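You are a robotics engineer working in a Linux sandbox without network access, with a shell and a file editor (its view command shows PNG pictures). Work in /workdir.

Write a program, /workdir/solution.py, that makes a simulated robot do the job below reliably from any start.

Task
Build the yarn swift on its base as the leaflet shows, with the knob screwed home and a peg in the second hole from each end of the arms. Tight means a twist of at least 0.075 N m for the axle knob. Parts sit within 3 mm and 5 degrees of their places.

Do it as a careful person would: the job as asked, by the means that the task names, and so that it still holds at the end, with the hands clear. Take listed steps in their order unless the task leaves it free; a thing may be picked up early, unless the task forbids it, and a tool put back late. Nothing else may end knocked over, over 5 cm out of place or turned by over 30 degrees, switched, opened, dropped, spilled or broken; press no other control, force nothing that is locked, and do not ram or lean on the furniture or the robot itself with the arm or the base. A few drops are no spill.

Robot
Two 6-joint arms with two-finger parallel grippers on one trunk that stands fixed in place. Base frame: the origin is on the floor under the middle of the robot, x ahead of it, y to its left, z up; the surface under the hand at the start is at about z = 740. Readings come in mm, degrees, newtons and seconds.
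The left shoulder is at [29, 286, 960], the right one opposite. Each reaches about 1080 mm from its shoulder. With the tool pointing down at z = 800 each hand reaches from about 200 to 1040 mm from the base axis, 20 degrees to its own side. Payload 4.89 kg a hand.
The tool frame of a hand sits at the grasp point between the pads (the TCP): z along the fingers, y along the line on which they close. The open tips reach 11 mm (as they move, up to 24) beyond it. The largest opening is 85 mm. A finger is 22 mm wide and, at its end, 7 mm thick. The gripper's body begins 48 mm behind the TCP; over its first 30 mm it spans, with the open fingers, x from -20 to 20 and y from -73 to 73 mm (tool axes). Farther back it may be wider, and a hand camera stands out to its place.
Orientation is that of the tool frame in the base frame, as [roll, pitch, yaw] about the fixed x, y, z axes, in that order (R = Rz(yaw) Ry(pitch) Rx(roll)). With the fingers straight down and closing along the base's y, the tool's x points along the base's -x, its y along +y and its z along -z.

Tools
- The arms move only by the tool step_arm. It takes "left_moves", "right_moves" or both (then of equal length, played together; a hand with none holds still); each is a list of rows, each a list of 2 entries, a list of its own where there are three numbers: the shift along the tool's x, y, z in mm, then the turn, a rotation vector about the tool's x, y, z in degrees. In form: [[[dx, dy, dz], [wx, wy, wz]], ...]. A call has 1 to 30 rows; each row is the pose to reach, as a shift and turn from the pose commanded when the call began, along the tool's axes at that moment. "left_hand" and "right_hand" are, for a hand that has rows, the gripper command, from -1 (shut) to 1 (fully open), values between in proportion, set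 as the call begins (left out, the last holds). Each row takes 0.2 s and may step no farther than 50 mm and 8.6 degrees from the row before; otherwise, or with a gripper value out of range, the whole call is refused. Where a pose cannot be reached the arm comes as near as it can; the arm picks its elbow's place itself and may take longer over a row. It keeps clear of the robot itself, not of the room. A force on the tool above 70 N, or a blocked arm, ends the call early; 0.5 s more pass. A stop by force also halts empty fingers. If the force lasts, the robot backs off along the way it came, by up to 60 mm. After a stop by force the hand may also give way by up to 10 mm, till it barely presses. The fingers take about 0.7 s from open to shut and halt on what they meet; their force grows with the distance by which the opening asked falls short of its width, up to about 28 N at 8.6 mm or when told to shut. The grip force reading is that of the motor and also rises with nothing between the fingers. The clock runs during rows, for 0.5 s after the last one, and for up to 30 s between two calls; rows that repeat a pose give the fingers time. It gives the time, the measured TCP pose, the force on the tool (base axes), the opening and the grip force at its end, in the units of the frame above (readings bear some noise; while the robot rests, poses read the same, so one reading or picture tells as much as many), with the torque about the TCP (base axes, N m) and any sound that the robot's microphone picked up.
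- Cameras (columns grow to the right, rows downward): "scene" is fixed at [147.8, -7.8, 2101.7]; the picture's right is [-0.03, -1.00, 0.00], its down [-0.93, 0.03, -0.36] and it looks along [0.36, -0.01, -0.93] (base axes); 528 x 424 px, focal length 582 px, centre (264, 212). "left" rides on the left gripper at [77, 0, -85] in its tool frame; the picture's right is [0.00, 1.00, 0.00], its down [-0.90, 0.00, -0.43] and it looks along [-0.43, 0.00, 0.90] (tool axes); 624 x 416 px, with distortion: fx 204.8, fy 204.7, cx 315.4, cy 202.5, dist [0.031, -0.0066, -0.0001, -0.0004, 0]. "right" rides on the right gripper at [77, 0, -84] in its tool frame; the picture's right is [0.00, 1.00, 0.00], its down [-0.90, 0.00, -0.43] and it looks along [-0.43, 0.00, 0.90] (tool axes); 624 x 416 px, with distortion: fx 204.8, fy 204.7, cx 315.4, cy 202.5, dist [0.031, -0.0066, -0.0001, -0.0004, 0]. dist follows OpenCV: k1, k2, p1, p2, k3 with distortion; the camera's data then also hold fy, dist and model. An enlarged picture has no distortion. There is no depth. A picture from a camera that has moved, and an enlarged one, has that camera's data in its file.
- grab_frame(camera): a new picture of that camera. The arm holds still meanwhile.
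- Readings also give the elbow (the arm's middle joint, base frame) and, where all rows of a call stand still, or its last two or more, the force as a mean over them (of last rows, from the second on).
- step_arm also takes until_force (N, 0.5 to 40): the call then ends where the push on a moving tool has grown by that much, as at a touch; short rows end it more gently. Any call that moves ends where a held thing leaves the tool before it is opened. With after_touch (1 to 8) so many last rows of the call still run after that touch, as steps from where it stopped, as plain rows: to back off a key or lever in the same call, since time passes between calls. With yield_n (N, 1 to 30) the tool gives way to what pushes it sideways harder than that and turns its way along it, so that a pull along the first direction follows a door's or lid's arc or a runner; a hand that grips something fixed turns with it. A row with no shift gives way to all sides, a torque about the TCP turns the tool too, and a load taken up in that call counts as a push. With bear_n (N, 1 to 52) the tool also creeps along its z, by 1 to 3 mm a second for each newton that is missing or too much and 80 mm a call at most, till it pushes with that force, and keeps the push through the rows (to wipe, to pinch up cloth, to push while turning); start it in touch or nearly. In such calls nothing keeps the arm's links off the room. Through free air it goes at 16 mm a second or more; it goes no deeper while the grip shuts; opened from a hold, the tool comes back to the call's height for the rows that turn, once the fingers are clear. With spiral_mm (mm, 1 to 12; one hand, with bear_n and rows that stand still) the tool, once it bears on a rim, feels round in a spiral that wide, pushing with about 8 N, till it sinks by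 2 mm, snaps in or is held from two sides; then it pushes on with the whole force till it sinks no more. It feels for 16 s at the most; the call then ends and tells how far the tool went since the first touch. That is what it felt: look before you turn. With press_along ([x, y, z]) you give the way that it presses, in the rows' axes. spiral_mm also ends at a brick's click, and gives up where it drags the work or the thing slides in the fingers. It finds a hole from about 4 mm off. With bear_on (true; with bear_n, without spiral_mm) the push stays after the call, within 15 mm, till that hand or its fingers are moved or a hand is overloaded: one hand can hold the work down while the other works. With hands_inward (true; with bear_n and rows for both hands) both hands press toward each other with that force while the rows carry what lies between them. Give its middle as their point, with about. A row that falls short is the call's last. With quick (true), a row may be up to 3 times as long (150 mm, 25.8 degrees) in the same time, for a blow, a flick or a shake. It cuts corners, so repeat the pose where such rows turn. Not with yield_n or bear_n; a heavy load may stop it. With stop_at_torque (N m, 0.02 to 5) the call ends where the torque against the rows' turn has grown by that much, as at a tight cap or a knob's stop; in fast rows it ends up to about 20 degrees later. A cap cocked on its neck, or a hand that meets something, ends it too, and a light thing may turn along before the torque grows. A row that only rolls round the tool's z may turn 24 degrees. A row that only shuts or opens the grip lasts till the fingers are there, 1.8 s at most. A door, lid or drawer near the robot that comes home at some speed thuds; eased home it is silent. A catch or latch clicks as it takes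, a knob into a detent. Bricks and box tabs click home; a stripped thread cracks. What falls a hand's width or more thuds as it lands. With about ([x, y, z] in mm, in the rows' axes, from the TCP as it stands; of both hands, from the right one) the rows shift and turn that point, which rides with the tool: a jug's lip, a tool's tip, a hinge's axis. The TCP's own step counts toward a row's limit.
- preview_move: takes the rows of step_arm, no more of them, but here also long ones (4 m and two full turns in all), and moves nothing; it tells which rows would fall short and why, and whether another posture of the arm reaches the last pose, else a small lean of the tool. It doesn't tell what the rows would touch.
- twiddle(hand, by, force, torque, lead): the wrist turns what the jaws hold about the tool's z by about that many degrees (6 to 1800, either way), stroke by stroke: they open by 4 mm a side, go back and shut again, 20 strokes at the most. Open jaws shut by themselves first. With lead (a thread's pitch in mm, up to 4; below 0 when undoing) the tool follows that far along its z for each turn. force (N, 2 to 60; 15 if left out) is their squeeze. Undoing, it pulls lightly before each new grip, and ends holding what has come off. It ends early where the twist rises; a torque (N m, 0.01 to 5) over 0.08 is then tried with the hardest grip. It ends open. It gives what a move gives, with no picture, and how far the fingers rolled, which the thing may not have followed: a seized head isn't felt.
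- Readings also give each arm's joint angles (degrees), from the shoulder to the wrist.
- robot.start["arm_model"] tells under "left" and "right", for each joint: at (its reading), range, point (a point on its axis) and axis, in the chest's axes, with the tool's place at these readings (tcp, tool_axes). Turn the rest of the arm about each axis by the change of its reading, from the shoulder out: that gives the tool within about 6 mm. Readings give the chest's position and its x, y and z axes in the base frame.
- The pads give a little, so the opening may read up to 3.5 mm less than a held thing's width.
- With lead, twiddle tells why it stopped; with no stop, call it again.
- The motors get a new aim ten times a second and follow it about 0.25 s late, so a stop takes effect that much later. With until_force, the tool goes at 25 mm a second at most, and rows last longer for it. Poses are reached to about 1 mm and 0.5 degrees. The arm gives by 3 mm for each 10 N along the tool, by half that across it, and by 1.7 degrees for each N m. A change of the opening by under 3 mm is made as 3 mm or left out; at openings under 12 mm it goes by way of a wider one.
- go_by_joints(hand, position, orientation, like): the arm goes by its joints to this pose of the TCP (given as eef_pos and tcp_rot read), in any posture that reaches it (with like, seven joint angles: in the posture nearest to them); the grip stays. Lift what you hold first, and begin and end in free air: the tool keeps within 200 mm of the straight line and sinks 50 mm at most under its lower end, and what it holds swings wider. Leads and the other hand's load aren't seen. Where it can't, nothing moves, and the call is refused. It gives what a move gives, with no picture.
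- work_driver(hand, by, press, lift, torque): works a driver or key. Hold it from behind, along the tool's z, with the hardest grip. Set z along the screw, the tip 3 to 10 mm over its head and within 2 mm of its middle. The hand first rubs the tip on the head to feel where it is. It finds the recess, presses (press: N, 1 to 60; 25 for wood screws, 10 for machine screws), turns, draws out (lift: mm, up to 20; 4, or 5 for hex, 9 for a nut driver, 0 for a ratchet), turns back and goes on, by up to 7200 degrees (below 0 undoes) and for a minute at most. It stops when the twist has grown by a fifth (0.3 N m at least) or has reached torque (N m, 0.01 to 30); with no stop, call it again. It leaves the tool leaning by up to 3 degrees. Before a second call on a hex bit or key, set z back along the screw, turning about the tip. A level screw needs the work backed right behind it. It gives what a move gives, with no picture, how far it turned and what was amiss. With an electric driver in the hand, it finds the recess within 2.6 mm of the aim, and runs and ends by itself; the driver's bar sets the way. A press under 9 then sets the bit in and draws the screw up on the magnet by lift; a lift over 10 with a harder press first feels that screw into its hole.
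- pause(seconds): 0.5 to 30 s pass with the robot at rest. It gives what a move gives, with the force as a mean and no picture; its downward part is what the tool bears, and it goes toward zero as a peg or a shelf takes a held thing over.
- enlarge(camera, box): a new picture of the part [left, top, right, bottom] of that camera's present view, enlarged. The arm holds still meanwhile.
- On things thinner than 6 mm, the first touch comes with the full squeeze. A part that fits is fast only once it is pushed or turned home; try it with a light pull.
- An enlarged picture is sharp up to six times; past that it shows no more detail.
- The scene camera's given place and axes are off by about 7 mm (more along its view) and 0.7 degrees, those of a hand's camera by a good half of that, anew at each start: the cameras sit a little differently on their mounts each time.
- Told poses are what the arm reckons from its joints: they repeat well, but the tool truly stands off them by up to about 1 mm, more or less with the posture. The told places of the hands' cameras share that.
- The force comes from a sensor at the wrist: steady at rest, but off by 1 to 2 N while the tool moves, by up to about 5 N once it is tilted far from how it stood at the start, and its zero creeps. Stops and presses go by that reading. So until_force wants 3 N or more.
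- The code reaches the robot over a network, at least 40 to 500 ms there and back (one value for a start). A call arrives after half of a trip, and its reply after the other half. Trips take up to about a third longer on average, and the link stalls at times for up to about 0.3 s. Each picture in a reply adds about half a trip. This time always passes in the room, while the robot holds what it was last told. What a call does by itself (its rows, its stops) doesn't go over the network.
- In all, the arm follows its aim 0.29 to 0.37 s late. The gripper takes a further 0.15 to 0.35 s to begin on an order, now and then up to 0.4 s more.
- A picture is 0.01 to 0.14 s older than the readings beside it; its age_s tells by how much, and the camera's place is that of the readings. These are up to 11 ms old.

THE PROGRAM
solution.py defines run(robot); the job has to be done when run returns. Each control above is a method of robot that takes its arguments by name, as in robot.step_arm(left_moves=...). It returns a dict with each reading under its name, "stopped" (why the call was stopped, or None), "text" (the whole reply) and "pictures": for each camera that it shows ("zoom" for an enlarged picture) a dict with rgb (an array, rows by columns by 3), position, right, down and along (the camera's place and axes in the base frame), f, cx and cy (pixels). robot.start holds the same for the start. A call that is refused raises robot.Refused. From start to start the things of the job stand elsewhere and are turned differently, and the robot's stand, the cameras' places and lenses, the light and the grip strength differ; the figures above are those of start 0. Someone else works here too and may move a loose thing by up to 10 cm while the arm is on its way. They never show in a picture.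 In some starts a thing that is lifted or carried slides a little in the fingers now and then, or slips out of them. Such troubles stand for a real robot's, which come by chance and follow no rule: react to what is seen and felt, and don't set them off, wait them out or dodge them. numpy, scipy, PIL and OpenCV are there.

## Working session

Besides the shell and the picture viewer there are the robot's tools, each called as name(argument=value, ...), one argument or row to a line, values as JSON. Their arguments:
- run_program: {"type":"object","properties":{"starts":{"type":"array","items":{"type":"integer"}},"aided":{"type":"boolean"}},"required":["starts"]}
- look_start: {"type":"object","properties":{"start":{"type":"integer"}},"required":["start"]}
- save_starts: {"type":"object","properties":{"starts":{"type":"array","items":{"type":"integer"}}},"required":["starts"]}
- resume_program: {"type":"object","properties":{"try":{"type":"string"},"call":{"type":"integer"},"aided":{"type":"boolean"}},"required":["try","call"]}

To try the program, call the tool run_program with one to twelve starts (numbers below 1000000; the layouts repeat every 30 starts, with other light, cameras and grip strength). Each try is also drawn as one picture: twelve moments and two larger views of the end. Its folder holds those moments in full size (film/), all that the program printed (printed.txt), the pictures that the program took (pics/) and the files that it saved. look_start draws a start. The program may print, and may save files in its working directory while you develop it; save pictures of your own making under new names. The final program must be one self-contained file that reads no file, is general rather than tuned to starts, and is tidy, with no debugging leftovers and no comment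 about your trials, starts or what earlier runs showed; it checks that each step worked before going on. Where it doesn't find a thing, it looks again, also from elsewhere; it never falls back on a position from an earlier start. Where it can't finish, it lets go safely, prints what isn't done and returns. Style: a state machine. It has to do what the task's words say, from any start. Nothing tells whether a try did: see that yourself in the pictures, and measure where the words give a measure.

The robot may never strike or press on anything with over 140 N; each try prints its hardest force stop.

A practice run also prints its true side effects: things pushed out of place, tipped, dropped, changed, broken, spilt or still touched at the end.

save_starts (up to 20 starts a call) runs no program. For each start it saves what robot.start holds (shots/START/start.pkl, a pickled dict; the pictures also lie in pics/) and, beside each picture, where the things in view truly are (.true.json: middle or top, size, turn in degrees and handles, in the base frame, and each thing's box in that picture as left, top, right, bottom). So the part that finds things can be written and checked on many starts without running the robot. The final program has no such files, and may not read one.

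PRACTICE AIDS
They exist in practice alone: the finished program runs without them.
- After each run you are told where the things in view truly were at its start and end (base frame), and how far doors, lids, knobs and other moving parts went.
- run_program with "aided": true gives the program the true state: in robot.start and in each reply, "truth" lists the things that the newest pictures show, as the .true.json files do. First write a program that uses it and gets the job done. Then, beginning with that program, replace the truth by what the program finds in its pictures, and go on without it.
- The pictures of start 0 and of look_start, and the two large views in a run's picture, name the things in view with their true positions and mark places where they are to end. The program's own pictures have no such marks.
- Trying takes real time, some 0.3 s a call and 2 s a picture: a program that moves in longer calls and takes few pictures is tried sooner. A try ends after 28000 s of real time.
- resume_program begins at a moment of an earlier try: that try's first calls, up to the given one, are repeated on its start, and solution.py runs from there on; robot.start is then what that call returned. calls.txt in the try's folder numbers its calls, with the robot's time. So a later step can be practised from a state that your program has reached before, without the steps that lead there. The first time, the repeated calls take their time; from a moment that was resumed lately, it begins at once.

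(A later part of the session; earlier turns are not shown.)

```bash
cd /workdir && cat src/c_find.py src/d_hand.py
```

```text
# ---------------------------------------------------------------- finding things

TABLE = 740.0
# Hues, as log ratios of red to green and of green to blue, and how widely they scatter.
COLOURS = {"base": (0.29, 0.22, 0.12), "foot": (0.31, 0.24, 0.12), "hub": (0.31, 0.24, 0.12), "arm": (0.18, 0.34, 0.11),
           "knob": (0.29, 1.05, 0.28), "peg": (0.52, 0.58, 0.14), "rest": (0.02, 0.05, 0.09),
           "arm tray": (0.14, 0.3, 0.12), "fittings tray": (0.14, 0.3, 0.12), "leaflet": (0.06, 0.08, 0.12)}

UPRIGHT, OVERTURNED, ON_SIDE, LYING, LEANING = np.eye(3), turn(X, 180), turn(X, 90), turn(Y, 90), turn(Y, -60)
# The ways a thing can lie, each with the turn after which it looks the same again (0: any turn).
USUAL_LIES = {"base": [(UPRIGHT, 180)], "foot": [(UPRIGHT, 180)], "hub": [(UPRIGHT, 0)], "knob": [(UPRIGHT, 0)],
              "arm": [(UPRIGHT, 180), (OVERTURNED, 180)], "peg": [], "rest": [(UPRIGHT, 0)],
              "arm tray": [(UPRIGHT, 180)], "fittings tray": [(UPRIGHT, 360)]}
ROLLED = [(turn(X, angle), 360) for angle in (45, 90, 135)]
FALLEN_LIES = {"foot": [(OVERTURNED, 180), *ROLLED], "hub": [(LYING, 180)], "arm": ROLLED,
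               "knob": [(OVERTURNED, 0), (turn(Y, 50), 360), (LYING, 360)], "peg": [(LYING, 360)], "rest": [(LYING, 180)]}


def likeness(rgb, kind, cast):
    """How much each colour is like that of the kind, from 0 to 1; the brighter channels may be clipped."""
    red, green, blue = np.moveaxis(np.log(rgb + 10), -1, 0)
    warm, yellow = (float(part) for part in COLOURS[kind][:2] + cast)
    white = float(np.log(265))
    level = np.minimum(blue, white + 0.35 - warm - yellow)
    due_green, due_red = np.minimum(level + yellow, white), np.minimum(level + yellow + warm, white)
    miss = (red - green - due_red + due_green) ** 2 + (green - blue - due_green + level) ** 2
    return np.exp(-0.5 * miss / COLOURS[kind][2] ** 2)


def surface_colours(view, kind, pose, others=()):
    """The colours that a view shows where a supposed thing is."""
    skin = SHAPES[kind].skin
    points = pose(skin[::1 + len(skin) // 300] * 0.93)
    pixels = view.project(points[view.shows(points, others)])
    return view.sample(view.rgb, pixels[None])[0] if len(pixels) else np.zeros((0, 3))


def colour_match(views, kind, pose, others):
    """The share of a supposed thing's visible surface that has its colour."""
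    matches = [likeness(surface_colours(view, kind, pose, others), kind, view.cast) for view in views]
    return float(np.concatenate([[0], *matches]).mean())


def colour_cast(views, kind, pose):
    """How far the hue that the views give to a known thing is off its true one."""
    levels = np.log(np.concatenate([surface_colours(view, kind, pose) for view in views]) + 10)
    return np.median(-np.diff(levels), axis=0) - COLOURS[kind][:2]


class Template:
    """What a thing shows from straight above: edge points with their normals, and points of its face."""

    def __init__(self, shape, lie):
        eye = lie.T @ (3000 * Z)
        points, tangents = shape.outline(eye)
        seen = ~shape.hides(eye, points + 2.5 * unit(eye), -0.3)
        points, tangents = points[seen] @ lie.T, tangents[seen] @ lie.T
        level = np.abs(tangents[:, 2]) < 0.9
        pick = np.random.default_rng(0).permutation(np.flatnonzero(level))[:90]
        self.points, self.normals = points[pick] * FLAT, np.degrees(np.arctan2(tangents[pick, 0], -tangents[pick, 1]))
        self.height = float(np.median(points[pick, 2]))
        self.depth = -float((shape.skin @ lie.T)[:, 2].min())
        self.radius = float(np.linalg.norm(self.points, axis=1).max())
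        spots = np.random.default_rng(0).uniform(self.points.min(axis=0), self.points.max(axis=0), (200, 3)) - 200 * Z
        self.face = spots[shape.hides(eye, spots * [0.93, 0.93, 1] @ lie, -2.5)][:24] * FLAT * 0.9


class Plan:
    """A picture redrawn as the view from straight above of the level plane at a height."""

    PITCH, CELLS, BINS = 2.5, 400, 8

    @classmethod
    def corner_for(cls, view, height):
        sight = view.ray(view.centre)
        middle = view.camera.p + sight * min((height - view.camera.p[2]) / min(sight[2], -0.1), 450)
        return middle * FLAT - FLAT * cls.PITCH * cls.CELLS / 2 + height * Z

    @classmethod
    def redraw(cls, view, corner, fineness):
        lens = np.array([[view.f, 0, view.centre[0]], [0, view.f, view.centre[1]], [0, 0, 1]])
        pitch = cls.PITCH / fineness
        warp = lens @ view.camera.R.T @ np.column_stack([pitch * X, pitch * Y, corner - view.camera.p])
        return cv2.warpPerspective(view.rgb, warp, (fineness * cls.CELLS,) * 2, flags=cv2.INTER_LINEAR | cv2.WARP_INVERSE_MAP)

    @classmethod
    def peaks(cls, scores, corner, least, count):
        """The highest peaks of a map of scores, as (point, cell)."""
        cells = zip(*np.nonzero((scores == cv2.dilate(scores, np.ones((11, 11)))) & (scores > least)))
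        return [(corner + cls.PITCH * np.array([column, row, 0]), (row, column))
                for row, column in sorted(cells, key=lambda cell: -scores[cell])[:count]]

    def __init__(self, view, height, kind):
        self.corner = self.corner_for(view, height)
        rgb = self.redraw(view, self.corner, 2)
        tone = cv2.GaussianBlur(np.log(rgb + 40), (0, 0), 0.7)
        dx, dy = cv2.Sobel(tone, -1, 1, 0) / 8, cv2.Sobel(tone, -1, 0, 1) / 8
        xx, xy, yy = (np.einsum("ijk,ijk->ij", a, b) for a, b in ((dx, dx), (dx, dy), (dy, dy)))
        energy = xx + yy + 1e-9
        strength = energy / (energy + 0.03 ** 2)
        self.edges = []
        for k in range(self.BINS):
            c, s = map(float, heading(180 * k / self.BINS)[:2])
            share = (c * c * xx + 2 * c * s * xy + s * s * yy) / energy
            self.edges.append(np.ascontiguousarray(cv2.dilate(strength * (share * share) ** 2, np.ones((3, 3)))[::2, ::2]))
        self.colour = likeness(rgb[::2, ::2], kind, view.cast)

    def gather(self, layers, points):
        """For every cell: the mean of the layers at the given offsets from it."""
        n = self.CELLS
        total = np.zeros((n, n), np.float32)
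        for layer, (x, y) in zip(layers, np.rint(points[:, :2] / self.PITCH).astype(int)):
            total[max(-y, 0):n - max(y, 0), max(-x, 0):n - max(x, 0)] += layer[max(y, 0):n + min(y, 0), max(x, 0):n + min(x, 0)]
        return total / len(points)

    def matches(self, template, period, count):
        """The best places for the template, as (point, yaw)."""
        best, yaws = np.zeros((2, self.CELLS, self.CELLS), np.float32)
        for yaw in np.arange(0, max(period, 1), min(np.degrees(5 / template.radius), 12)):
            R = turn(Z, yaw).T
            bins = np.rint((template.normals + yaw) * self.BINS / 180).astype(int) % self.BINS
            score = self.gather([self.edges[k] for k in bins], template.points @ R)
            score *= 0.3 + 0.7 * self.gather(itertools.repeat(self.colour), template.face @ R)
            yaws[score > best] = yaw
            best = np.maximum(best, score)
        return [(point, yaws[cell]) for point, cell in self.peaks(best, self.corner, 0.22, count)]


def guesses(view, kind, lies, floor, count):
    """Poses in which a thing of the kind may lie in the view, on a floor of about that height."""
    for lie, period in lies:
        template = Template(SHAPES[kind], lie)
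        plan = Plan(view, floor + template.depth + template.height, kind)
        for point, yaw in plan.matches(template, period, count):
            yield Pose(point - template.height * Z, turn(Z, yaw) @ lie)


def standing_pegs(views, floor):
    """Poses in which pegs may stand in holes at that height: plumb lines that have their colour all the way up."""
    corner = Plan.corner_for(views[0], floor + 39)
    votes = np.mean([likeness(Plan.redraw(view, corner + z * Z, 1), "peg", view.cast)
                     for view in views for z in np.linspace(-36, 52, 9)], axis=0)
    return [Pose(point) for point, _ in Plan.peaks(cv2.GaussianBlur(votes, (0, 0), 1.5), corner, 0.25, 8)]


# ---------------------------------------------------------------- the hands

class Trouble(Exception):
    """A step did not go as planned."""


class Hand:
    """One arm with its gripper and camera. aim is the pose last commanded, pose the one measured."""

    ARM_SPAN, ARM_OFFSET, WRIST, TOOL, GIRTH = 817.0, 134.0, 100.0, 242.0, 70.0
    OPEN = 85.0

    def __init__(self, robot, name):
        start = robot.start
        self.robot, self.name, self.side = robot, name, 1 if name == "left" else -1
        chest = Pose(start["chest position"], np.transpose(start["chest axes"]))
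        self.shoulder = chest(start["arm_model"][name]["point"][0])
        self.home = Pose([430, 520 * self.side, 1070], tool_down(0))
        self.mount, self.cast = Pose(), np.zeros(2)
        self.load = self.hold = None
        self.read(start)
        self.aim = self.pose
        picture = start["pictures"][name]
        self.eye = self.pose.inv() @ camera_pose(picture)
        self.f, self.centre, self.size = picture["f"], np.array([picture["cx"], picture["cy"]]), np.array(picture["rgb"].shape[1::-1])

    def read(self, reply):
        R = Rotation.from_euler("xyz", reply[self.name + "_tcp_rot"], degrees=True).as_matrix()
        self.pose = Pose(reply[self.name + "_eef_pos"], R)
        self.opening = float(np.clip(reply[self.name + "_opening"], 0, self.OPEN))
        self.force = np.array(reply[self.name + "_ft_force"], float)
        return reply

    def wrist_joints(self, p, z):
        """For a tool at p pointing along z: the three joints of the wrist, from the hand to the forearm."""
        last = p - self.TOOL * z
        span = last - self.shoulder
        pan = bearing(span) + self.side * np.degrees(np.arcsin(self.ARM_OFFSET / max(norm(span[:2]), self.ARM_OFFSET)))
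        across = heading(pan + 90)
        middle = last - self.WRIST * unit(np.cross(z, across))
        return last, middle, middle + self.side * self.ARM_OFFSET * across

    def wrist(self, tool):
        """Points along the middle of the wrist's links."""
        last, middle, first = self.wrist_joints(tool.p, tool.axis)
        return np.concatenate([np.linspace(last, middle, 4), np.linspace(middle, first, 7)])

    def wrist_axes(self, p, z):
        """For a tool at p pointing along z: the reach left in the arm, and the tool's x and y at zero roll."""
        last, middle, first = self.wrist_joints(p, z)
        x = unit(middle - last)
        return self.ARM_SPAN - norm(first - self.shoulder), x, np.cross(z, x)

    def posture(self, pose):
        """The reach left in the arm and the roll of the last joint."""
        slack, x, y = self.wrist_axes(pose.p, pose.axis)
        return slack, bearing([pose.R[:, 0] @ x, pose.R[:, 0] @ y])

    def reaches(self, pose, spare):
        slack, roll = self.posture(pose)
        return slack > spare and abs(roll) < 172 - spare / 3

    def rolled(self, p, z, roll):
        _, x, y = self.wrist_axes(p, z)
        return Pose(p, np.column_stack([x, y, z]) @ turn(Z, roll))

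    def way(self, a, b):
        """Poses from a to b on a straight line, rolling the way that the last joint allows."""
        rolls = self.posture(a)[1], self.posture(b)[1]
        count = max(norm(b.p - a.p) / 38, (abs(rolls[1] - rolls[0]) + angle_between(a.axis, b.axis)) / 7)
        return [self.rolled(a.p + t * (b.p - a.p), unit(a.axis + t * (b.axis - a.axis)), rolls[0] + t * (rolls[1] - rolls[0]))
                for t in np.linspace(0, 1, int(count) + 2)]

    def follow(self, poses, step=40.0, opening=None, **options):
        """Moves through the poses. Returns why the move was stopped, or None."""
        path = [self.aim]
        for pose in poses:
            last = path[-1]
            shift, spin = pose.p - last.p, turn_of(pose.R @ last.R.T)
            count = int(max(norm(shift) / step, norm(spin) / 8.3)) + 1
            path += [Pose(last.p + t * shift, turn(spin, t) @ last.R) for t in np.arange(1, count + 1) / count]
        if opening is not None:
            options[self.name + "_hand"] = float(np.clip(2 * opening / self.OPEN - 1, -1, 1))
        path, stopped = path[1:], None
        while path and not stopped:
            rows = list(itertools.takewhile(lambda pose: norm(turn_of(self.aim.R.T @ pose.R)) < 160, path[:30]))
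            path = path[len(rows):]
            options[self.name + "_moves"] = [[self.aim.local(p.p).tolist(), turn_of(self.aim.R.T @ p.R).tolist()] for p in rows]
            stopped = self.read(self.robot.step_arm(**options))["stopped"]
            self.aim = self.pose if stopped or "bear_n" in options else rows[-1]
        return stopped

    def move(self, poses, step=40.0, opening=None):
        """Moves through free air, and lets the measured pose correct the reckoning of the aim."""
        stopped = self.follow([*poses, poses[-1], poses[-1]], step, opening)
        if stopped:
            raise Trouble(f"the {self.name} hand was stopped: {stopped}")
        shift, spin = self.pose.p - self.aim.p, turn_of(self.pose.R @ self.aim.R.T)
        trust = 1.0 if norm(shift) > 4 or norm(spin) > 1.5 else 0.35
        self.aim = Pose(self.aim.p + trust * shift, turn(spin, trust) @ self.aim.R)

    def settle_at(self, goal):
        """Goes to a pose as exactly as the joints allow. They stick in small moves, so each try takes a run-up."""
        aim = goal
        for _ in range(3):
            if self.follow([aim.moved(6 * Z + 5 * self.side * Y), aim.moved(6 * Z), aim, aim], 10):
                raise Trouble(f"the {self.name} hand was stopped over its goal")
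            miss = goal.p - self.pose.p
            if norm(miss[:2]) < 0.35:
                break
            aim = aim.moved(miss)

    def set_opening(self, opening):
        self.follow([self.aim] * 2, opening=opening)
        before = np.inf
        while abs(self.opening - before) > 0.3:
            before = self.opening
            self.read(self.robot.pause(seconds=0.5))

    def shut(self, width):
        self.set_opening(0)
        if abs(self.opening - width) > 4:
            raise Trouble(f"the fingers shut to {self.opening:.0f} mm on a part of {width} mm")

    def take(self, part, width):
        self.shut(width)
        self.load, self.hold = part, self.pose.inv() @ part.pose
        self.hold.p[1] = 0

    def let_go(self):
        """Opens the fingers, unless they are shut on nothing, and draws the hand back."""
        self.load = None
        if self.opening > 3:
            self.set_opening(min(max(self.opening + 16, 30), self.OPEN))
        self.move([self.aim.moved(-45 * self.aim.axis)], 15)

    def pixels(self, tool, points):
        q = (tool @ self.eye @ self.mount).local(points)
        return self.f * q[:, :2] / np.maximum(q[:, 2:], 20) + self.centre

    def sees(self, tool, points):
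        """The share of the points that the camera has in view, past the fingers and the load, with the tool at a pose."""
        pixels, eye = self.pixels(tool, points), tool(self.eye.p)
        seen = ((pixels > 0) & (pixels < self.size)).all(axis=1)
        for shape, pose in ((gripper_shape(round(self.opening), False), tool), (self.load.shape, tool @ self.hold)):
            seen &= ~shape.hides(pose.local(eye), pose.local(points), 3.0)
        return float(seen.mean())

    def photo(self, points=None):
        """A picture, enlarged to the given points if there are any."""
        if points is None:
            picture = self.robot.grab_frame(camera=self.name)["pictures"][self.name]
        else:
            pixels = np.clip(self.pixels(self.pose, points), 0, self.size)
            low, high = pixels.min(axis=0), pixels.max(axis=0)
            half = self.size / 2 * np.clip(((high - low + 30) / self.size).max(), 0.22, 0.95)
            middle = np.clip((low + high) / 2, half, self.size - half)
            box = [int(edge) for edge in (*(middle - half), *(middle + half))]
            picture = self.robot.enlarge(camera=self.name, box=box)["pictures"]["zoom"]
        self.pose = camera_pose(picture) @ self.eye.inv()
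        view = View(picture, self.pose, self.opening, self.mount, self.cast)
        if self.load:
            view.blockers.append((self.load.shape, self.pose @ self.hold, 2.0))
        return view

    def viewpoint(self, point, distance, lean, roll, aside):
        """The pose from which the camera has the point above the fingers, aside degrees off its middle,
        with the tool leaning outward by lean."""
        z = turn(np.cross(unit((point - self.shoulder) * FLAT), Z), lean) @ -Z
        R = self.rolled(point - 100 * z, z, roll).R
        sight = self.eye.R @ unit(np.array([np.tan(np.radians(aside)), -0.21, 1]))
        return Pose(point - R @ (distance * sight + self.eye.p), R)
```

```bash
cd /workdir && cat src/e_world.py
```

```text
# ---------------------------------------------------------------- the table and what is on it

COUNTS = {"foot": 1, "arm": 2, "hub": 1, "knob": 1, "peg": 4, "rest": 4, "arm tray": 1, "fittings tray": 1}
TRAY_LOADS = {"arm tray": ("foot", "arm"), "fittings tray": ("hub", "knob", "peg", "rest")}
RACK = 28.0
BARS = ("base", "foot", "arm")
ARM_MIDDLE = lap_bar(44, 32, 20, 33, 1, [(0, 4.5, 1)])


@functools.lru_cache(64)
def placed_skin(shape, pose):
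    skin = pose(shape.skin)
    return skin, skin.min(axis=0), skin.max(axis=0)


class Thing:
    def __init__(self, kind, pose):
        self.kind, self.shape, self.pose = kind, SHAPES[kind], pose
        self.inspected = False

    @property
    def skin(self):
        return placed_skin(self.shape, self.pose)[0]


def overlap(a, b):
    """How deep two things reach into each other."""
    return -min(a.shape.distance(a.pose.local(b.skin)).min(), b.shape.distance(b.pose.local(a.skin)).min())


def equivalents(kind, pose):
    """The poses in which a thing of the kind fills the same space."""
    if kind in BARS:
        return [pose, Pose(pose.p, pose.R @ turn(Z, 180))]
    axes = [pose.axis] + [-pose.axis] * (kind in ("hub", "rest"))
    level = turn(Z, bearing(pose.axis))
    return [Pose(pose.p, swing(Z, axis) @ level @ turn(Z, yaw)) for axis in axes if axis[2] > -0.7 or len(axes) == 1
            for yaw in range(0, 360, 15)]


def levelled(pose):
    """The pose with its steepest axis made plumb."""
    axis = pose.R[:, np.abs(pose.R[2]).argmax()]
    return Pose(pose.p, swing(axis, Z * np.sign(axis[2])) @ pose.R)


def tipped(thing):
    """A thing's supposed pose, that pose tipped a little to each side, and for a fallen peg end for end."""
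    pose = thing.pose
    along = unit(pose.R[:, 0] * FLAT) if thing.kind in BARS else heading(bearing(pose.axis))
    tips = ((along, 14), (np.cross(Z, along), 3)) if thing.kind in BARS else ((along, 20), (np.cross(Z, along), 20))
    poses = [pose] + [Pose(pose.p, turn(axis, side * angle) @ pose.R) for axis, angle in tips for side in (-1, 1)]
    if thing.kind == "peg" and pose.axis[2] < 0.9:
        poses += [pose @ Pose(z * Z, R) for z in (-15, 0, 15) for R in (UPRIGHT, OVERTURNED)]
    return poses


def fit_resting(views, kind, guess, reach, others=()):
    """Fits a thing that rests somewhere: level, unless the views speak for a tilt."""
    shape = SHAPES[kind]
    fit = fit_pose(views, shape, guess, [reach] * 3 + [8, 8, 6], reach, others)
    if angle_between(fit.pose.R[2], levelled(fit.pose).R[2]) < 9:
        level = fit_pose(views, shape, levelled(fit.pose), [3, 3, 3, 0.2, 0.2, 3], 2.5, others)
        fit = level if level.score > fit.score - 0.025 else fit
    return fit


def fit_either_way_up(views, guess, reach, others=()):
    """Fits an arm; only its middle tells which way the notch opens."""
    fits = [fit_resting(views, "arm", pose, reach, others) for pose in (guess, guess @ Pose(R=OVERTURNED))]
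    return max(fits, key=lambda fit: fit.score + fit_pose(views, ARM_MIDDLE, fit.pose, [0.2] * 6, 1.0, others).score)


def fit_thing(views, kind, guess, reach, others=()):
    return fit_either_way_up(views, guess, reach, others) if kind == "arm" else fit_resting(views, kind, guess, reach, others)


class Grip:
    """A way to hold a part: the tool's pose in the part's frame, the part's width and how much it is disliked."""

    def __init__(self, tool, width, cost=0.0):
        self.tool, self.width, self.cost = tool, width, cost


def tip_grip(point, width, cost, tilt, edge, face=UPRIGHT, depth=0.0):
    """The grip that has the point between the finger tips, by edge off their middle and by depth behind their end."""
    R = tool_down(0, tilt)
    return Grip(Pose(R=face.T) @ Pose(np.array(point) - R @ [edge, 0, finger_reach(width) - depth], R), width, cost)


def bar_grips(width, height, depth, offset):
    """On any face, beside the middle, so that the axle passes the palm; best with the bore on the camera's side."""
    return [tip_grip([side * x, 0, high / 2 - depth + abs(tilt) / 12], wide,
                     (x - offset) / 20 + (side < 0) * 0.6 + abs(tilt) / 25, tilt, -6 * np.sign(tilt), face)
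            for face, wide, high in ((UPRIGHT, width, height), (OVERTURNED, width, height), (ON_SIDE, height, width))
            for side in (1, -1) for x in (offset, offset + 15, offset + 35) for tilt in (0, -20, 20)]


def round_grips(width, z, tilts, lying):
    """At the height z from above; a part that lies on its side, slantwise or straight down at the heights in lying."""
    return ([tip_grip([0, 0, z + abs(tilt) / 12], width, cost, tilt, -6 * np.sign(tilt)) for tilt, cost in tilts]
            + [tip_grip([0, 0, lying[0]], width, 3, tilt, 4 * np.sign(tilt)) for tilt in (-45, 45, -135, 135)]
            + [tip_grip([0, 0, z], width, 5, tilt, 0, depth=4.5) for tilt in (-90, 90) for z in lying])


GRIPS = {
    "foot": bar_grips(45, 24, 18, 42),
    "arm": bar_grips(32, 20, 16, 40),
    "hub": round_grips(48, -4.5, [(0, 0), (-25, 0.8)], [-6]),
    "knob": round_grips(32, -4, [(0, 0)], [-3]),
    "peg": round_grips(14, 30, [(0, 0), (-20, 0.6), (-35, 1.0), (-48, 1.4)], [30, 0, -15, 15, -32, 45])
    + [tip_grip([0, 0, -50], 8, 6, tilt, 0, depth=4.5) for tilt in (-90, 90)],
    "rest": round_grips(38, -4, [(30, 0), (-30, 0.3), (42, 0.6), (-42, 0.9)], [-4]),
}


class World:
    """The things found so far, and the room that they leave to the hands."""

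    def __init__(self):
        self.things, self.table = [], TABLE

    def of_kind(self, kind):
        return [thing for thing in self.things if thing.kind == kind]

    def near(self, point, *but):
        """Shapes and poses of the things that may hide something at the point."""
        return [(t.shape, t.pose) for t in self.things if t not in but and (norm(t.pose.p - point) < 330 or t.kind == "leaflet")]

    def gap(self, points, but=(), girth=0.0):
        """The least room around balls at the points. The table and the trays may be passed closer than other things."""
        least = 4 * (points[:, 2].min() - girth - self.table)
        for thing in self.things:
            if thing not in but:
                _, low, high = placed_skin(thing.shape, thing.pose)
                close = ((points > low - girth - 30) & (points < high + girth + 30)).all(axis=1)
                if close.any():
                    distance = thing.shape.distance(thing.pose.local(points[close])).min() - girth
                    least = min(least, distance * 4 if "tray" in thing.kind else distance - 6 * (thing.kind == "leaflet"))
        return least

    def room(self, hand, tool):
        """The least room around the hand, its wrist and its load with the tool at a pose."""
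        points = tool(gripper_shape(round(hand.opening)).skin)
        if hand.load:
            points = np.concatenate([points, (tool @ hand.hold)(hand.load.shape.skin)])
        return min(self.gap(points, [hand.load]), self.gap(hand.wrist(tool), [hand.load], hand.GIRTH))

    def stand(self, hand, poses, grip, part, rise=60.0, margin=14.0):
        """For a part at any of the poses: the best place for the tool, as (cost, tool, opening around the part).
        The arm must reach it, and the place that much higher, with a margin."""
        ranked = []
        for pose in poses:
            tool = pose @ grip.tool
            lean = angle_between(tool.axis, -Z)
            if lean < 66 - 0.7 * margin and hand.reaches(tool, margin) and hand.reaches(tool.moved(rise * Z), margin):
                slack, roll = hand.posture(tool.moved(rise * Z))
                ranked.append(((roll / 160) ** 2 + lean / 60 + max(0, 50 - slack) / 30, tool))
        best = (np.inf, None, None)
        for cost, tool in sorted(ranked, key=lambda option: option[0]):
            for spare, penalty in ((18, 0), (9, 0.8)):
                if cost + penalty < best[0]:
                    opening = min(round(grip.width + spare), 85) if grip.width else 0
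                    points = np.concatenate([tool(gripper_shape(opening).skin), tool(gripper_shape(round(grip.width)).skin),
                                             tool.moved(-40 * tool.axis)(gripper_shape(opening).skin),
                                             tool.moved(-45 * tool.axis + 30 * Z)(gripper_shape(opening).skin)])
                    gap = min(self.gap(points, [part]), self.gap(hand.wrist(tool), [part], hand.GIRTH))
                    total = cost + penalty + max(0, 9 - gap) / 4
                    if gap > margin / 9 and total < best[0]:
                        best = (total, tool, opening)
        return best

    def fingertips(self, hand, thing, point, yaws, tilt=0.0):
        """The best place for the tool with its shut finger tips at a point on or beside the thing, or None."""
        poses = [Pose(point, turn(Z, yaw)) for yaw in yaws]
        return self.stand(hand, poses, tip_grip([0, 0, 0], 0, 0, tilt, -11 * np.sign(tilt)), thing, 45)[1]

    def pushes(self, part):
        """Ways to push a part, as (heading, start of the finger tips, their shift, the part after it), roomiest first.
        A round part is pushed through its middle; a long one slantwise at an end, which swings that end out."""
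        pose, skin = part.pose, part.skin
        ways = [(angle, 0) for angle in range(0, 360, 30)]
        if part.kind in (*BARS, "peg"):
            along = bearing(pose.axis if part.kind == "peg" else pose.R[:, 0])
            ways = [(along + end, veer) for end in (0, 180) for veer in (-50, 50)]
        pushes = []
        for angle, veer in ways:
            lever, shift = heading(angle) * ((skin - pose.p) @ heading(angle)).min(), 46 * heading(angle + veer)
            spin = 0.75 * np.cross(lever, shift) / (lever @ lever)
            after = Thing(part.kind, Pose(pose.p + shift - np.cross(spin, lever), turn(spin, np.degrees(1)) @ pose.R))
            start = (pose.p + lever - 19 * heading(angle - 0.4 * veer)) * FLAT + (skin[:, 2].min() + 5.5) * Z
            pushes.append((angle, start, shift, after))
        return sorted(pushes, key=lambda push: -self.gap(push[3].skin + 5 * Z, [part]))

    def push(self, hands, part, loose):
        """A (hand, tool, shift, the part after it) by which the finger tips push a part to where it can be taken, or None.
        Other loose parts may be pushed along."""
        fallback = None
        for (angle, start, shift, after), hand in itertools.product(self.pushes(part), hands):
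            tool = self.fingertips(hand, part, start, angle + np.arange(0, 360, 90))
            if tool and self.gap(tool.moved(shift)(gripper_shape(0).skin), loose) > 2 and hand.reaches(tool.moved(shift + 45 * Z), 5):
                fallback = fallback or (hand, tool, shift, after)
                if any(self.stand(hand, equivalents(part.kind, after.pose), grip, part)[1] for grip in GRIPS[part.kind]):
                    return hand, tool, shift, after
        return fallback

    def free_spots(self, part, lie, near):
        """Poses in which the part could be laid down between the trays' far ends, nearest first."""
        corners = np.concatenate([thing.skin for thing in self.things if thing.kind in ("base", "arm tray", "fittings tray")])
        low, high = corners.min(axis=0), corners.max(axis=0)
        height = self.table + 8 - (part.shape.skin @ lie.T)[:, 2].min()
        places = [np.array([x, y, height]) for x in np.arange(low[0], high[0], 30) for y in np.arange(low[1], high[1], 30)]
        for place in sorted(places, key=lambda place: norm(place - near)):
            for yaw in (0,) if lie is UPRIGHT and part.kind not in BARS else (0, 90, 180, 270):
                pose = Pose(place, turn(Z, yaw) @ lie)
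                points = np.concatenate([pose(part.shape.skin) + rise * Z for rise in (10, 50, 90)])
                if (points.min(axis=0) > low)[:2].all() and self.gap(points, [part]) > 27:
                    yield pose

    def detect(self, views, kind, lies, floor):
        """Things of the kind that the views show on a floor of that height over the table, as (quality, thing)."""
        poses = [pose for view in views for pose in guesses(view, kind, lies, self.table + floor, COUNTS[kind] + 2)]
        if kind == "peg":
            poses += standing_pegs(views, self.table + max(floor, RACK))
        found = []
        for n, guess in enumerate(poses):
            if any(norm(guess.p - pose.p) < 4 and norm(turn_of(guess.R @ pose.R.T)) < 4 for pose in poses[:n]):
                continue
            others = self.near(guess.p)
            fit = fit_thing(views, kind, guess, 5, others)
            colour = colour_match(views, kind, fit.pose, others)
            quality = fit.score * (1 + colour) / 2
            if quality > 0.33 and colour > 0.35 and fit.points > 30:
                thing = Thing(kind, fit.pose)
                found.append((quality + self.load_share(thing), thing))
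        return found

    def find_leaflet(self, views, behind):
        """Takes in the leaflet, which faces the robot from near that point, so that the hands keep off it."""
        fits = [fit_pose(views, SHAPES["leaflet"], guess, [12, 12, 0.3, 0.2, 0.2, 4], 8) for view in views
                for guess in guesses(view, "leaflet", [(turn(Z, -35) @ LEANING, 70)], self.table - 3, 12)
                if norm(guess.p - behind) < 150]
        fit = max(fits, key=lambda fit: fit.score ** 2 * fit.points, default=None)
        if fit and fit.score > 0.5:
            self.things.append(Thing("leaflet", fit.pose))

    def load_share(self, tray):
        """For a tray: the share of the parts that belong on it that lie on it."""
        parts = [thing for thing in self.things if thing.kind in TRAY_LOADS.get(tray.kind, ())]
        return sum(tray.shape.hides(2000 * Z, tray.pose.local([part.pose.p - 200 * Z]), 0)[0] for part in parts) / max(len(parts), 1)

    def allows(self, thing):
        """Whether a thing can be where it is supposed: held up, and in the way of no other."""
        rivals = [other for other in self.things if "tray" in other.kind or "tray" not in thing.kind]
        lowest = thing.skin[:, 2].min() - self.table
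        held_up = -5 < lowest < 18 or lowest > 0 and any(overlap(thing, other) > -6 for other in rivals)
        return held_up and not any(self.clash(thing, other) for other in rivals)

    @staticmethod
    def clash(a, b):
        kinds = {a.kind, b.kind}
        if a.kind == b.kind and norm(a.pose.p - b.pose.p) < 12:
            return True
        if b.kind == "base" and norm((a.pose.p - b.pose.p)[:2]) < 4:
            return a.kind == "foot" and abs(wrap(a.pose.yaw - b.pose.yaw, 180)) < 20 and a.pose.p[2] < b.pose.p[2] + 12
        if "peg" in kinds and kinds & {"arm", "rest", "fittings tray"} and min(abs(a.pose.axis[2]), abs(b.pose.axis[2])) > 0.95:
            return False
        return overlap(a, b) > (2.5 if "tray" in a.kind else 4.5)

    def missing(self):
        return [kind for kind, count in COUNTS.items() if "tray" not in kind and len(self.of_kind(kind)) < count]

    def take_stock(self, view_sets):
        """Looks through sets of views for the things as they are laid out, and takes in the best of each kind."""
        for kind, count in COUNTS.items():
            found = [item for views in view_sets for item in self.detect(views, kind, USUAL_LIES[kind], 6 * ("tray" not in kind))]
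            for _, thing in sorted(found, key=lambda item: -item[0]):
                if len(self.of_kind(kind)) < count and self.allows(thing):
                    self.things.append(thing)

    def suspects(self, views, kind):
        """Where the views suggest a thing of the kind, however it lies and on whatever, best first."""
        found = [item for floor in (4, 24, 79) for item in self.detect(views, kind, USUAL_LIES[kind] + FALLEN_LIES[kind], floor)]
        things = [thing for _, thing in sorted(found, key=lambda item: -item[0]) if self.allows(thing)]
        return [thing for n, thing in enumerate(things) if all(norm(thing.pose.p - other.pose.p) > 3 for other in things[:n])]
```

```bash
cd /workdir && head -c 22000 src/f_job.py
```

```text
# ---------------------------------------------------------------- the job

STEPS = ([("cross foot", "foot"), ("hub", "hub"), ("lower arm", "arm"), ("upper arm", "arm"), ("knob", "knob")]
         + [(f"peg {n}", "peg") for n in range(1, 5)] + [(f"yarn rest {n}", "rest") for n in range(1, 5)])
FOOT, HUB, LOWER_ARM, UPPER_ARM, KNOB, FIRST_PEG, FIRST_REST, DONE = 0, 1, 2, 3, 4, 5, 9, 13
ARM_ANGLE = 45.0
PEG_HOLE = ARM_HOLES[-2]
KNOB_TWIST, KNOB_PITCH, KNOB_TRAVEL = 0.12, 1.25, 9.0
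HOLD_DOWN = 12.0
SEEN, CLEARLY_SEEN = 0.42, 0.54
GUIDE_SPREAD = {"base": [3, 3, 1.5, 0.2, 0.2, 2], "arm": [3, 3, 1.5, 0.7, 0.7, 2], "peg": [3, 3, 1, 1.5, 1.5, 1]}


class Job:
    """The state machine. Each state is a method that returns the next one."""

    def __init__(self, robot):
        self.robot = robot
        self.hands = [Hand(robot, "left"), Hand(robot, "right")]
        self.hand = self.hands[0]
        self.world = World()
        self.helper = self.base = self.part = self.grip = self.tool = self.swivel = self.shove = None
        self.built, self.holes = {}, []
        self.surveyed = self.relay = False
        self.rounds = collections.Counter()

    def run(self):
        state = self.survey
        while state:
            self.rounds[self.step, state.__name__] += 1
            if self.rounds[self.step, state.__name__] > 14 and state != self.give_up:
                state = self.give_up
            try:
                state = state()
            except (Trouble, self.robot.Refused) as trouble:
                print(f"{self.step_name}: {trouble}")
                state = self.recover if state != self.give_up else None

    @property
    def step(self):
        return next(step for step in range(DONE + 1) if step not in self.built)

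    @property
    def step_name(self):
        return STEPS[self.step][0] if self.step < DONE else "last look"

    # ------------------------------------------------------------ moving and looking

    @property
    def other_hand(self):
        return self.hands[self.hand is self.hands[0]]

    def use(self, hand):
        if hand is not self.hand:
            self.travel(self.hand.home)
            self.hand = hand

    def dismiss_helper(self):
        helper, self.helper = self.helper, None
        if helper:
            helper.aim = helper.pose
            helper.let_go()
            self.travel(helper.home, hand=helper)

    def nearest_hand(self, point):
        return min(self.hands, key=lambda hand: norm(point - hand.shoulder))

    def travel(self, goal, opening=None, hand=None):
        """Takes a hand, usually the working one, to the goal, as high over the things on the way as is needed."""
        hand = hand or self.hand
        start = hand.aim
        best = (-np.inf, None)
        for height in np.arange(min(start.p[2], goal.p[2], 1139), 1140, 15):
            way = hand.way(*(pose.moved(max(height - pose.p[2], 0) * Z) for pose in (start, goal)))
            if best[1] and any(hand.posture(pose)[0] < 2 for pose in way):
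                break
            room = min(self.world.room(hand, pose) for pose in way)
            if room > best[0]:
                best = (room, way)
            if room > 14:
                break
        if best[0] < 2:
            raise Trouble("there is no free way for the hand")
        way = best[1]
        rise = [way[0]] * 2 if way[0].p[2] > start.p[2] + 1 else []
        sink = [way[-1]] * 2 if way[-1].p[2] > goal.p[2] + 1 else []
        hand.move([*rise, *way[1:-1], *sink, goal], opening=opening)

    def touch(self, hand, tool):
        """Sets the shut finger tips down on what lies under them with the tool at about that pose."""
        self.travel(tool.moved(25 * Z), 0, hand)
        hand.set_opening(0)
        if not hand.follow([tool.moved(-12 * Z)], 1.5, until_force=4):
            raise Trouble("the finger tips feel nothing")

    def view_from(self, point, distance, asides=(-16, 16), rolls=(0, 45, -45, 90, -90, 135, -135), leans=(0, 18, 36)):
        """Poses with a view of the point that the working hand can take."""
        hand = self.hand
        now = hand.posture(hand.aim)[1]
        for farther, lean, roll in itertools.product((0, 50, 110, 180), leans, sorted(rolls, key=lambda r: abs(r - now))):
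            poses = [hand.viewpoint(point, distance + farther, lean, roll, aside) for aside in asides]
            if all(hand.reaches(pose, 12) and self.world.room(hand, pose) > 20 for pose in poses):
                return sorted(poses, key=lambda pose: norm(pose.p - hand.aim.p))
        return []

    def look(self, poses, points):
        views = []
        for pose in poses:
            self.travel(pose)
            views.append(self.hand.photo(points))
        if not views:
            raise Trouble("there is no place to look from")
        return views

    def look_at(self, thing):
        skin = thing.skin - thing.pose.p
        return self.look(self.view_from(thing.pose.p, 165 + 0.3 * norm(np.ptp(skin, axis=0))), thing.pose.p + 1.15 * skin)

    def look_around(self, place, points=None):
        """Two views from high over a place, of the table round it or enlarged to the points."""
        place = place * FLAT + (self.world.table + 20) * Z
        corners = place + np.array([[x, y, 0] for x in (-210, 210) for y in (-210, 210)])
        return self.look(self.view_from(place, 350, (-12, 12), rolls=(0,)), corners if points is None else points)

    def refit(self, thing, views, spread=None, reach=4.0, guesses=(), least=SEEN):
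        """Measures a thing anew in the views, within a spread if it is known how it rests. Tells whether it is there."""
        others = self.world.near(thing.pose.p, thing, self.hand.load)
        fits = [fit_thing(views, thing.kind, guess, reach, others) if spread is None else
                fit_pose(views, thing.shape, guess, spread, reach, others) for guess in guesses or [thing.pose]]
        fit = max(fits, key=lambda fit: fit.score * (fit.points > 20))
        if fit.score < least or fit.points <= 20:
            return False
        axle = self.base.pose.p
        angle = bearing(fit.pose.p - axle) - bearing(thing.pose.p - axle) if thing.kind == "peg" else fit.pose.yaw - thing.pose.yaw
        shift = self.about_axle(angle).moved((fit.pose.p - axle) * (thing is self.base))
        for rider in self.riders(thing):
            rider.pose = shift @ rider.pose
        thing.pose = fit.pose
        return True

    def refit_built(self, thing, views):
        return self.refit(thing, views, GUIDE_SPREAD[thing.kind], guesses=[levelled(thing.pose)])

    @property
    def rotor(self):
        """The built parts that turn about the axle."""
        return [part for part in self.built.values() if part.kind in ("arm", "peg", "rest")]

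    def riders(self, thing):
        """The built parts that move when the thing does."""
        if thing is self.base:
            return list(self.built.values())
        return self.rotor if thing in self.rotor and thing.kind != "rest" else []

    def about_axle(self, angle):
        return Pose(self.base.pose.p, turn(Z, angle)) @ Pose(-self.base.pose.p)

    def find_again(self, thing, views, floor, period):
        """Measures a built bar that may have moved far; of headings that look alike it keeps the nearest."""
        found = [Pose(guess.p, turn(Z, wrap(guess.yaw - thing.pose.yaw, period)) @ levelled(thing.pose).R)
                 for guess in guesses(views[0], thing.kind, [(UPRIGHT, 180)], self.world.table + floor, 3)]
        if thing is not self.base:
            found = [Pose(thing.pose.p, pose.R) for pose in found]
        found += [self.about_axle(angle) @ levelled(thing.pose) for angle in (0, -6, 6, -12, 12, -18, 18)]
        spread = np.array(GUIDE_SPREAD[thing.kind]) * [2, 2, 1, 1, 1, 1]
        return self.refit(thing, views, spread, 6, found) and self.refit_built(thing, views)

    def measure_hold(self):
        """Measures where the load sits in the fingers; it may have slid."""
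        hand, shape = self.hand, self.hand.load.shape
        near = shape.skin[np.linalg.norm(hand.hold(shape.skin), axis=1) < 125]
        view = hand.photo((hand.pose @ hand.hold)(1.25 * near))
        view.blockers.pop()
        pads = hand.pose @ Pose((finger_reach(hand.opening) - 10) * Z)
        believed = hand.pose @ hand.hold
        steady = fit_pose([view], shape, believed, [0.4, 1, 0.5, 0.4, 0.4, 0.4], 2.0, frame=pads)
        sideways, spread = (0, -7, 7), [5, 1.5, 5, 1, 8, 1]
        if hand.load.kind == "peg":
            # Its outline hardly tells how far a peg is from the camera, so it keeps its place across the pads.
            pads, sideways, spread = Pose(pads.p, believed.R), (0,), [0.4, 1, 6, 1, 8, 1]
            pads.R = swing(hand.pose.axis, -believed.axis) @ hand.pose.R
        slides = [pads @ Pose([x, 0, z], turn(Y, pitch)) for x in sideways for z in (0, -5, 5, 10) for pitch in (0, -7, 7)]
        slid = max((fit_pose([view], shape, slide @ pads.inv() @ believed, spread, 4.0, frame=slide) for slide in slides),
                   key=lambda fit: fit.score)
        doubt = 0.025 + 0.004 * norm(slid.pose(believed.local(pads.p)) - pads.p)
        fit = slid if slid.score > steady.score + doubt else steady
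        if fit.score < SEEN:
            raise Trouble("the part is not seen where it should be in the fingers")
        hand.hold = hand.pose.inv() @ fit.pose

    # ------------------------------------------------------------ where the parts go

    def seat(self, step):
        """The pose in which the part of a step ends, the thing that guides it there, and how far it slides on that."""
        base = Pose(self.base.pose(70 * Z) * FLAT + (self.world.table + 12) * Z, turn(Z, self.base.pose.yaw))
        if step >= FIRST_REST:
            peg = self.built[step - 4]
            return Pose(peg.pose(-32 * Z) * FLAT + base(74 * Z) * Z, peg.pose.R), peg, 95
        if step >= FIRST_PEG:
            arm, x = self.holes[step - FIRST_PEG]
            return Pose(arm.pose(x * X) * FLAT + base(106 * Z) * Z), arm, 17
        if step == UPPER_ARM:
            return Pose(base(57 * Z), turn(Z, self.built[LOWER_ARM].pose.yaw + 90) @ OVERTURNED), self.base, 33
        height, yaw, slide = {FOOT: (0, 90, 92), HUB: (29.5, 0, 68), LOWER_ARM: (57, ARM_ANGLE, 33), KNOB: (78, 0, 12)}[step]
        return base @ Pose(height * Z, turn(Z, yaw)), self.base, slide

    def loose(self, *kinds):
        return [thing for thing in self.world.things if thing.kind in kinds and thing not in self.built.values()]

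    def neighbours(self, part):
        """The loose parts within a finger's reach of a part, nearest first."""
        return sorted((other for other in self.loose(*GRIPS) if overlap(part, other) > -22), key=lambda other: -overlap(part, other))

    def forget(self, parts):
        self.world.things = [thing for thing in self.world.things if thing not in parts]

    def plan(self, hands, parts):
        """The best (hand, part, grip) to take one of the parts straight to the present step's seat, or None."""
        seat, _, slide = self.seat(self.step)
        kind = parts[0].kind
        least, best = np.inf, None
        for hand, grip in itertools.product(hands, GRIPS[kind][:1] if kind == "knob" else GRIPS[kind]):
            if grip.cost < least:
                put = grip.cost + self.world.stand(hand, equivalents(kind, seat), grip, parts[0], slide + 22)[0]
                for part in parts:
                    cost = put + norm(part.pose.p - hand.shoulder) / 300
                    if cost < least:
                        cost += self.world.stand(hand, equivalents(kind, part.pose), grip, part)[0]
                        if cost < least:
                            least, best = cost, (hand, part, grip)
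        return best

    def wrong_face(self, part, tool):
        """Whether a bar is held by another face than the one that ends on top; tool is in the bar's frame."""
        return part.kind in BARS and tool.axis[2] * (-1 if self.step == UPPER_ARM else 1) > -0.5

    def plan_relay(self, hands, part):
        """A (hand, part, grip) to take a part to the other hand, or to a spot from which it is easier to go on, or None."""
        options = [(grip.cost + self.world.stand(hand, equivalents(part.kind, part.pose), grip, part)[0], hand, grip)
                   for hand in hands for grip in GRIPS[part.kind]]
        for cost, hand, grip in sorted(options, key=lambda option: option[0])[:8]:
            if cost < np.inf and (self.wrong_face(part, grip.tool) or self.relay_spot(hand, part, grip, 14)):
                return hand, part, grip
        return None

    def relay_spot(self, hand, part, grip, margin):
        """A pose of the tool that lays the part down where a hand can take it to its seat, or at least on its side."""
        seat, before = self.seat(self.step)[0], part.pose
        upright = [] if part.kind == "peg" else [OVERTURNED if self.step == UPPER_ARM else UPRIGHT]
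        near = (seat.p + before.p) / 2
        try:
            for lie in upright + [LYING] * (part.kind not in BARS):
                for part.pose in itertools.islice(self.world.free_spots(part, lie, near), 0, 120, 2):
                    tool = self.world.stand(hand, equivalents(part.kind, part.pose), grip, part, margin=margin)[1]
                    if tool and (lie is LYING and part.kind != "peg" or self.plan(self.hands, [part])):
                        return tool
            return None
        finally:
            part.pose = before

    def tool_at_seat(self):
        """Where the tool is when the load, as it is held, is seated; close to the pose chosen before, if there is one."""
        hand = self.hand
        seat, _, slide = self.seat(self.step)
        grip, poses = Grip(hand.hold.inv(), self.grip.width), equivalents(self.part.kind, seat)
        if self.tool is None:
            return self.world.stand(hand, poses, grip, self.part, slide + 20, margin=3)[1]
        return min((pose @ grip.tool for pose in poses), key=lambda tool: norm(turn_of(tool.R @ self.tool.R.T)))

    # ------------------------------------------------------------ states: taking stock

    def survey(self):
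        """Finds the base and the leaflet behind it, and calibrates both cameras on the base."""
        left, right = self.hands
        self.use(left)
        self.travel(right.home, Hand.OPEN, right)
        self.find_base()
        behind = self.base.pose.p + 220 * X
        self.world.find_leaflet(self.look_around(behind - 70 * X, behind + [[-90, -330, 0], [90, 330, 0]]), behind)
        self.use(right)
        if not self.calibrate(self.base):
            raise Trouble("the second camera does not see the base")
        self.surveyed = True
        return self.take_stock

    def take_stock(self):
        """Looks over the table on either side of the base for the loose parts, as if none were known."""
        view_sets = []
        for hand in reversed(self.hands):
            self.use(hand)
            view_sets.append(self.look_around(self.base.pose.p + 320 * hand.side * Y))
        self.forget(self.loose(*GRIPS))
        self.world.take_stock(view_sets)
        return self.choose

    def find_base(self):
        for x, y in ((700, 0), (600, 0), (820, 0), (700, 250), (700, -200)):
            views = self.look(self.view_from(np.array([x, y, TABLE]), 380, (0,), rolls=(0,)), None)
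            fits = [fit_pose(views, SHAPES["base"], guess, [8, 8, 8, 1, 1, 4], 6)
                    for guess in guesses(views[0], "base", USUAL_LIES["base"], TABLE, 3)]
            for fit in sorted(fits, key=lambda fit: -fit.score)[:2]:
                self.base = Thing("base", fit.pose)
                self.world.things = [self.base]
                if fit.score > 0.35 and self.calibrate(self.base):
                    return
        raise Trouble("the base is not found")

    def calibrate(self, base):
        """Fits the working hand's camera mount, and with it the base, to views from several sides, far and near.
        The height of the base, which views tell badly, is felt."""
        hand, middle = self.hand, base.pose(20 * Z)
        end = min((-80 * X + 12 * Z, 80 * X + 12 * Z), key=lambda point: norm(base.pose(point) - hand.shoulder))
        stations = ((middle, 270, (-80, -50), (0, 18, 36)), (middle, 400, (0,), (0, 18)), (middle, 270, (80, 50), (0, 18, 36)),
                    (middle, 270, (0,), (30, 42)), (base.pose(end), 165, (0,), (0, 18)))
        views = self.look([pose for point, distance, rolls, leans in stations
                           for pose in self.view_from(point, distance, (0,), rolls, leans)], base.skin)
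        for reach in (14, 7):
            hand.mount.p, hand.mount.R = np.zeros(3), np.eye(3)
            fit = fit_pose(views, base.shape, base.pose, [12, 12, 3, 0.3, 0.3, 5], reach, calibrate=True)
            if fit.score > 0.52 and len(views) > 2:
                break
        else:
            return False
        base.pose = fit.pose
        self.touch(hand, hand.rolled(base.pose(end) + finger_reach(0) * Z, -Z, 0))
        self.world.table = hand.pose.p[2] - finger_reach(0) - 24
        hand.move([hand.aim.moved(30 * Z)], 10)
        felt = Pose(base.pose.p * FLAT + (self.world.table + 12) * Z, base.pose.R)
        base.pose = fit_pose(views, base.shape, felt, [12, 12, 0.01, 0.3, 0.3, 5], 7, calibrate=True).pose
        hand.cast = colour_cast(views, "base", base.pose)
        return True

    def remeasure(self):
        """Measures the swift anew from above: the base may have been moved, and the arms turned."""
        if not self.find_again(self.base, views := self.look_around(self.base.pose.p), 0, 90 if self.built else 180):
            raise Trouble("the base is not seen")
        for step in (UPPER_ARM, LOWER_ARM):
            if step in self.built and not self.find_again(self.built[step], views, 59, 90 if UPPER_ARM in self.built else 180):
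                raise Trouble(f"the {STEPS[step][0]} is not seen")
        if self.hand.load:
            return self.align
        return self.review if self.step == DONE else self.choose

    def search(self):
        """Looks for a missing part, first where it was last known to be, then all over the table.
        What the wide views suggest has to be borne out by enlarged ones."""
        kind = self.world.missing()[0]
        last = (self.part or self.base).pose.p
        places = [self.base.pose.p + [x, y, 0] for x in (30, -150) for y in (0, -280, 280, -540, 540)]
        for place in [last, *sorted(places, key=lambda place: norm(place - last))]:
            self.use(self.nearest_hand(place))
            for thing in self.world.suspects(self.look_around(place), kind)[:4]:
                views = self.look_around(place, thing.pose(1.3 * thing.shape.skin))
                if self.refit(thing, views, guesses=tipped(thing), least=CLEARLY_SEEN) and self.world.allows(thing):
                    self.world.things.append(thing)
                    return self.choose
        return self.take_stock if self.rounds[self.step, "take_stock"] < 2 else self.give_up

    # ------------------------------------------------------------ states: fetching a part

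    def choose(self):
        """Picks the part and the hand for the next step."""
        if self.step == DONE:
            return self.remeasure
        if self.world.missing():
            return self.search
        if self.step >= FIRST_PEG and not self.holes:
            self.holes = sorted(((self.built[n], x) for n in (LOWER_ARM, UPPER_ARM) for x in (-PEG_HOLE, PEG_HOLE)),
                                key=lambda hole: -norm(hole[0].pose(hole[1] * X) - self.hands[1].shoulder))
        parts = self.loose(STEPS[self.step][1])
        plan = self.plan(self.hands, parts)
        for part in parts:
            if plan is None and not part.inspected:
                plan = (self.nearest_hand(part.pose.p), part, None)
        for part in parts:
            plan = plan or self.plan_relay(self.hands, part)
        if plan is None:
            return self.free_part(parts)
        hand, self.part, self.grip = plan
        self.use(hand)
        return self.inspect

    def free_part(self, parts):
        """The state that makes room round one of the parts: it turns the arms off it, or pushes it or a neighbour away."""
        swivels = (25, -25, 45, -45) if self.rotor else ()
        for self.part, self.swivel in itertools.product(parts, swivels):
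            with self.arms_turned():
                if self.plan(self.hands, [self.part]) or self.plan_relay(self.hands, self.part):
                    return self.turn_arms
        neighbours = [other for other in self.neighbours(parts[0]) if other not in parts and other.pose.p[2] < self.world.table + 35]
        for self.part, self.swivel in itertools.product(parts + neighbours, (0, *swivels)):
            hands = sorted(self.hands, key=lambda hand: norm(self.part.pose.p - hand.shoulder))
            with self.arms_turned():
                self.shove = self.world.push(hands, self.part, self.loose(*GRIPS))
            if self.shove:
                return self.turn_arms if self.swivel else self.push
        raise Trouble("no hand gets at the part")

    def push(self):
        """Pushes out a part that the fingers cannot get round. It and the parts that it meets are then looked for."""
        hand, tool, shift, after = self.shove
        self.use(hand)
        self.travel(tool.moved(45 * Z), 0)
        hand.set_opening(0)
        if not hand.follow([tool, tool], 5, until_force=5):
            hand.follow([tool.moved(shift)], 3, until_force=12)
        hand.move([hand.aim.moved(45 * Z)], 10)
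        self.forget([self.part, *self.neighbours(after)])
        return self.search

    def inspect(self):
        """Measures the part from close by and settles on the grip."""
        part = self.part
        views = self.look_at(part)
        if not self.refit(part, views, guesses=tipped(part)):
            self.forge
```

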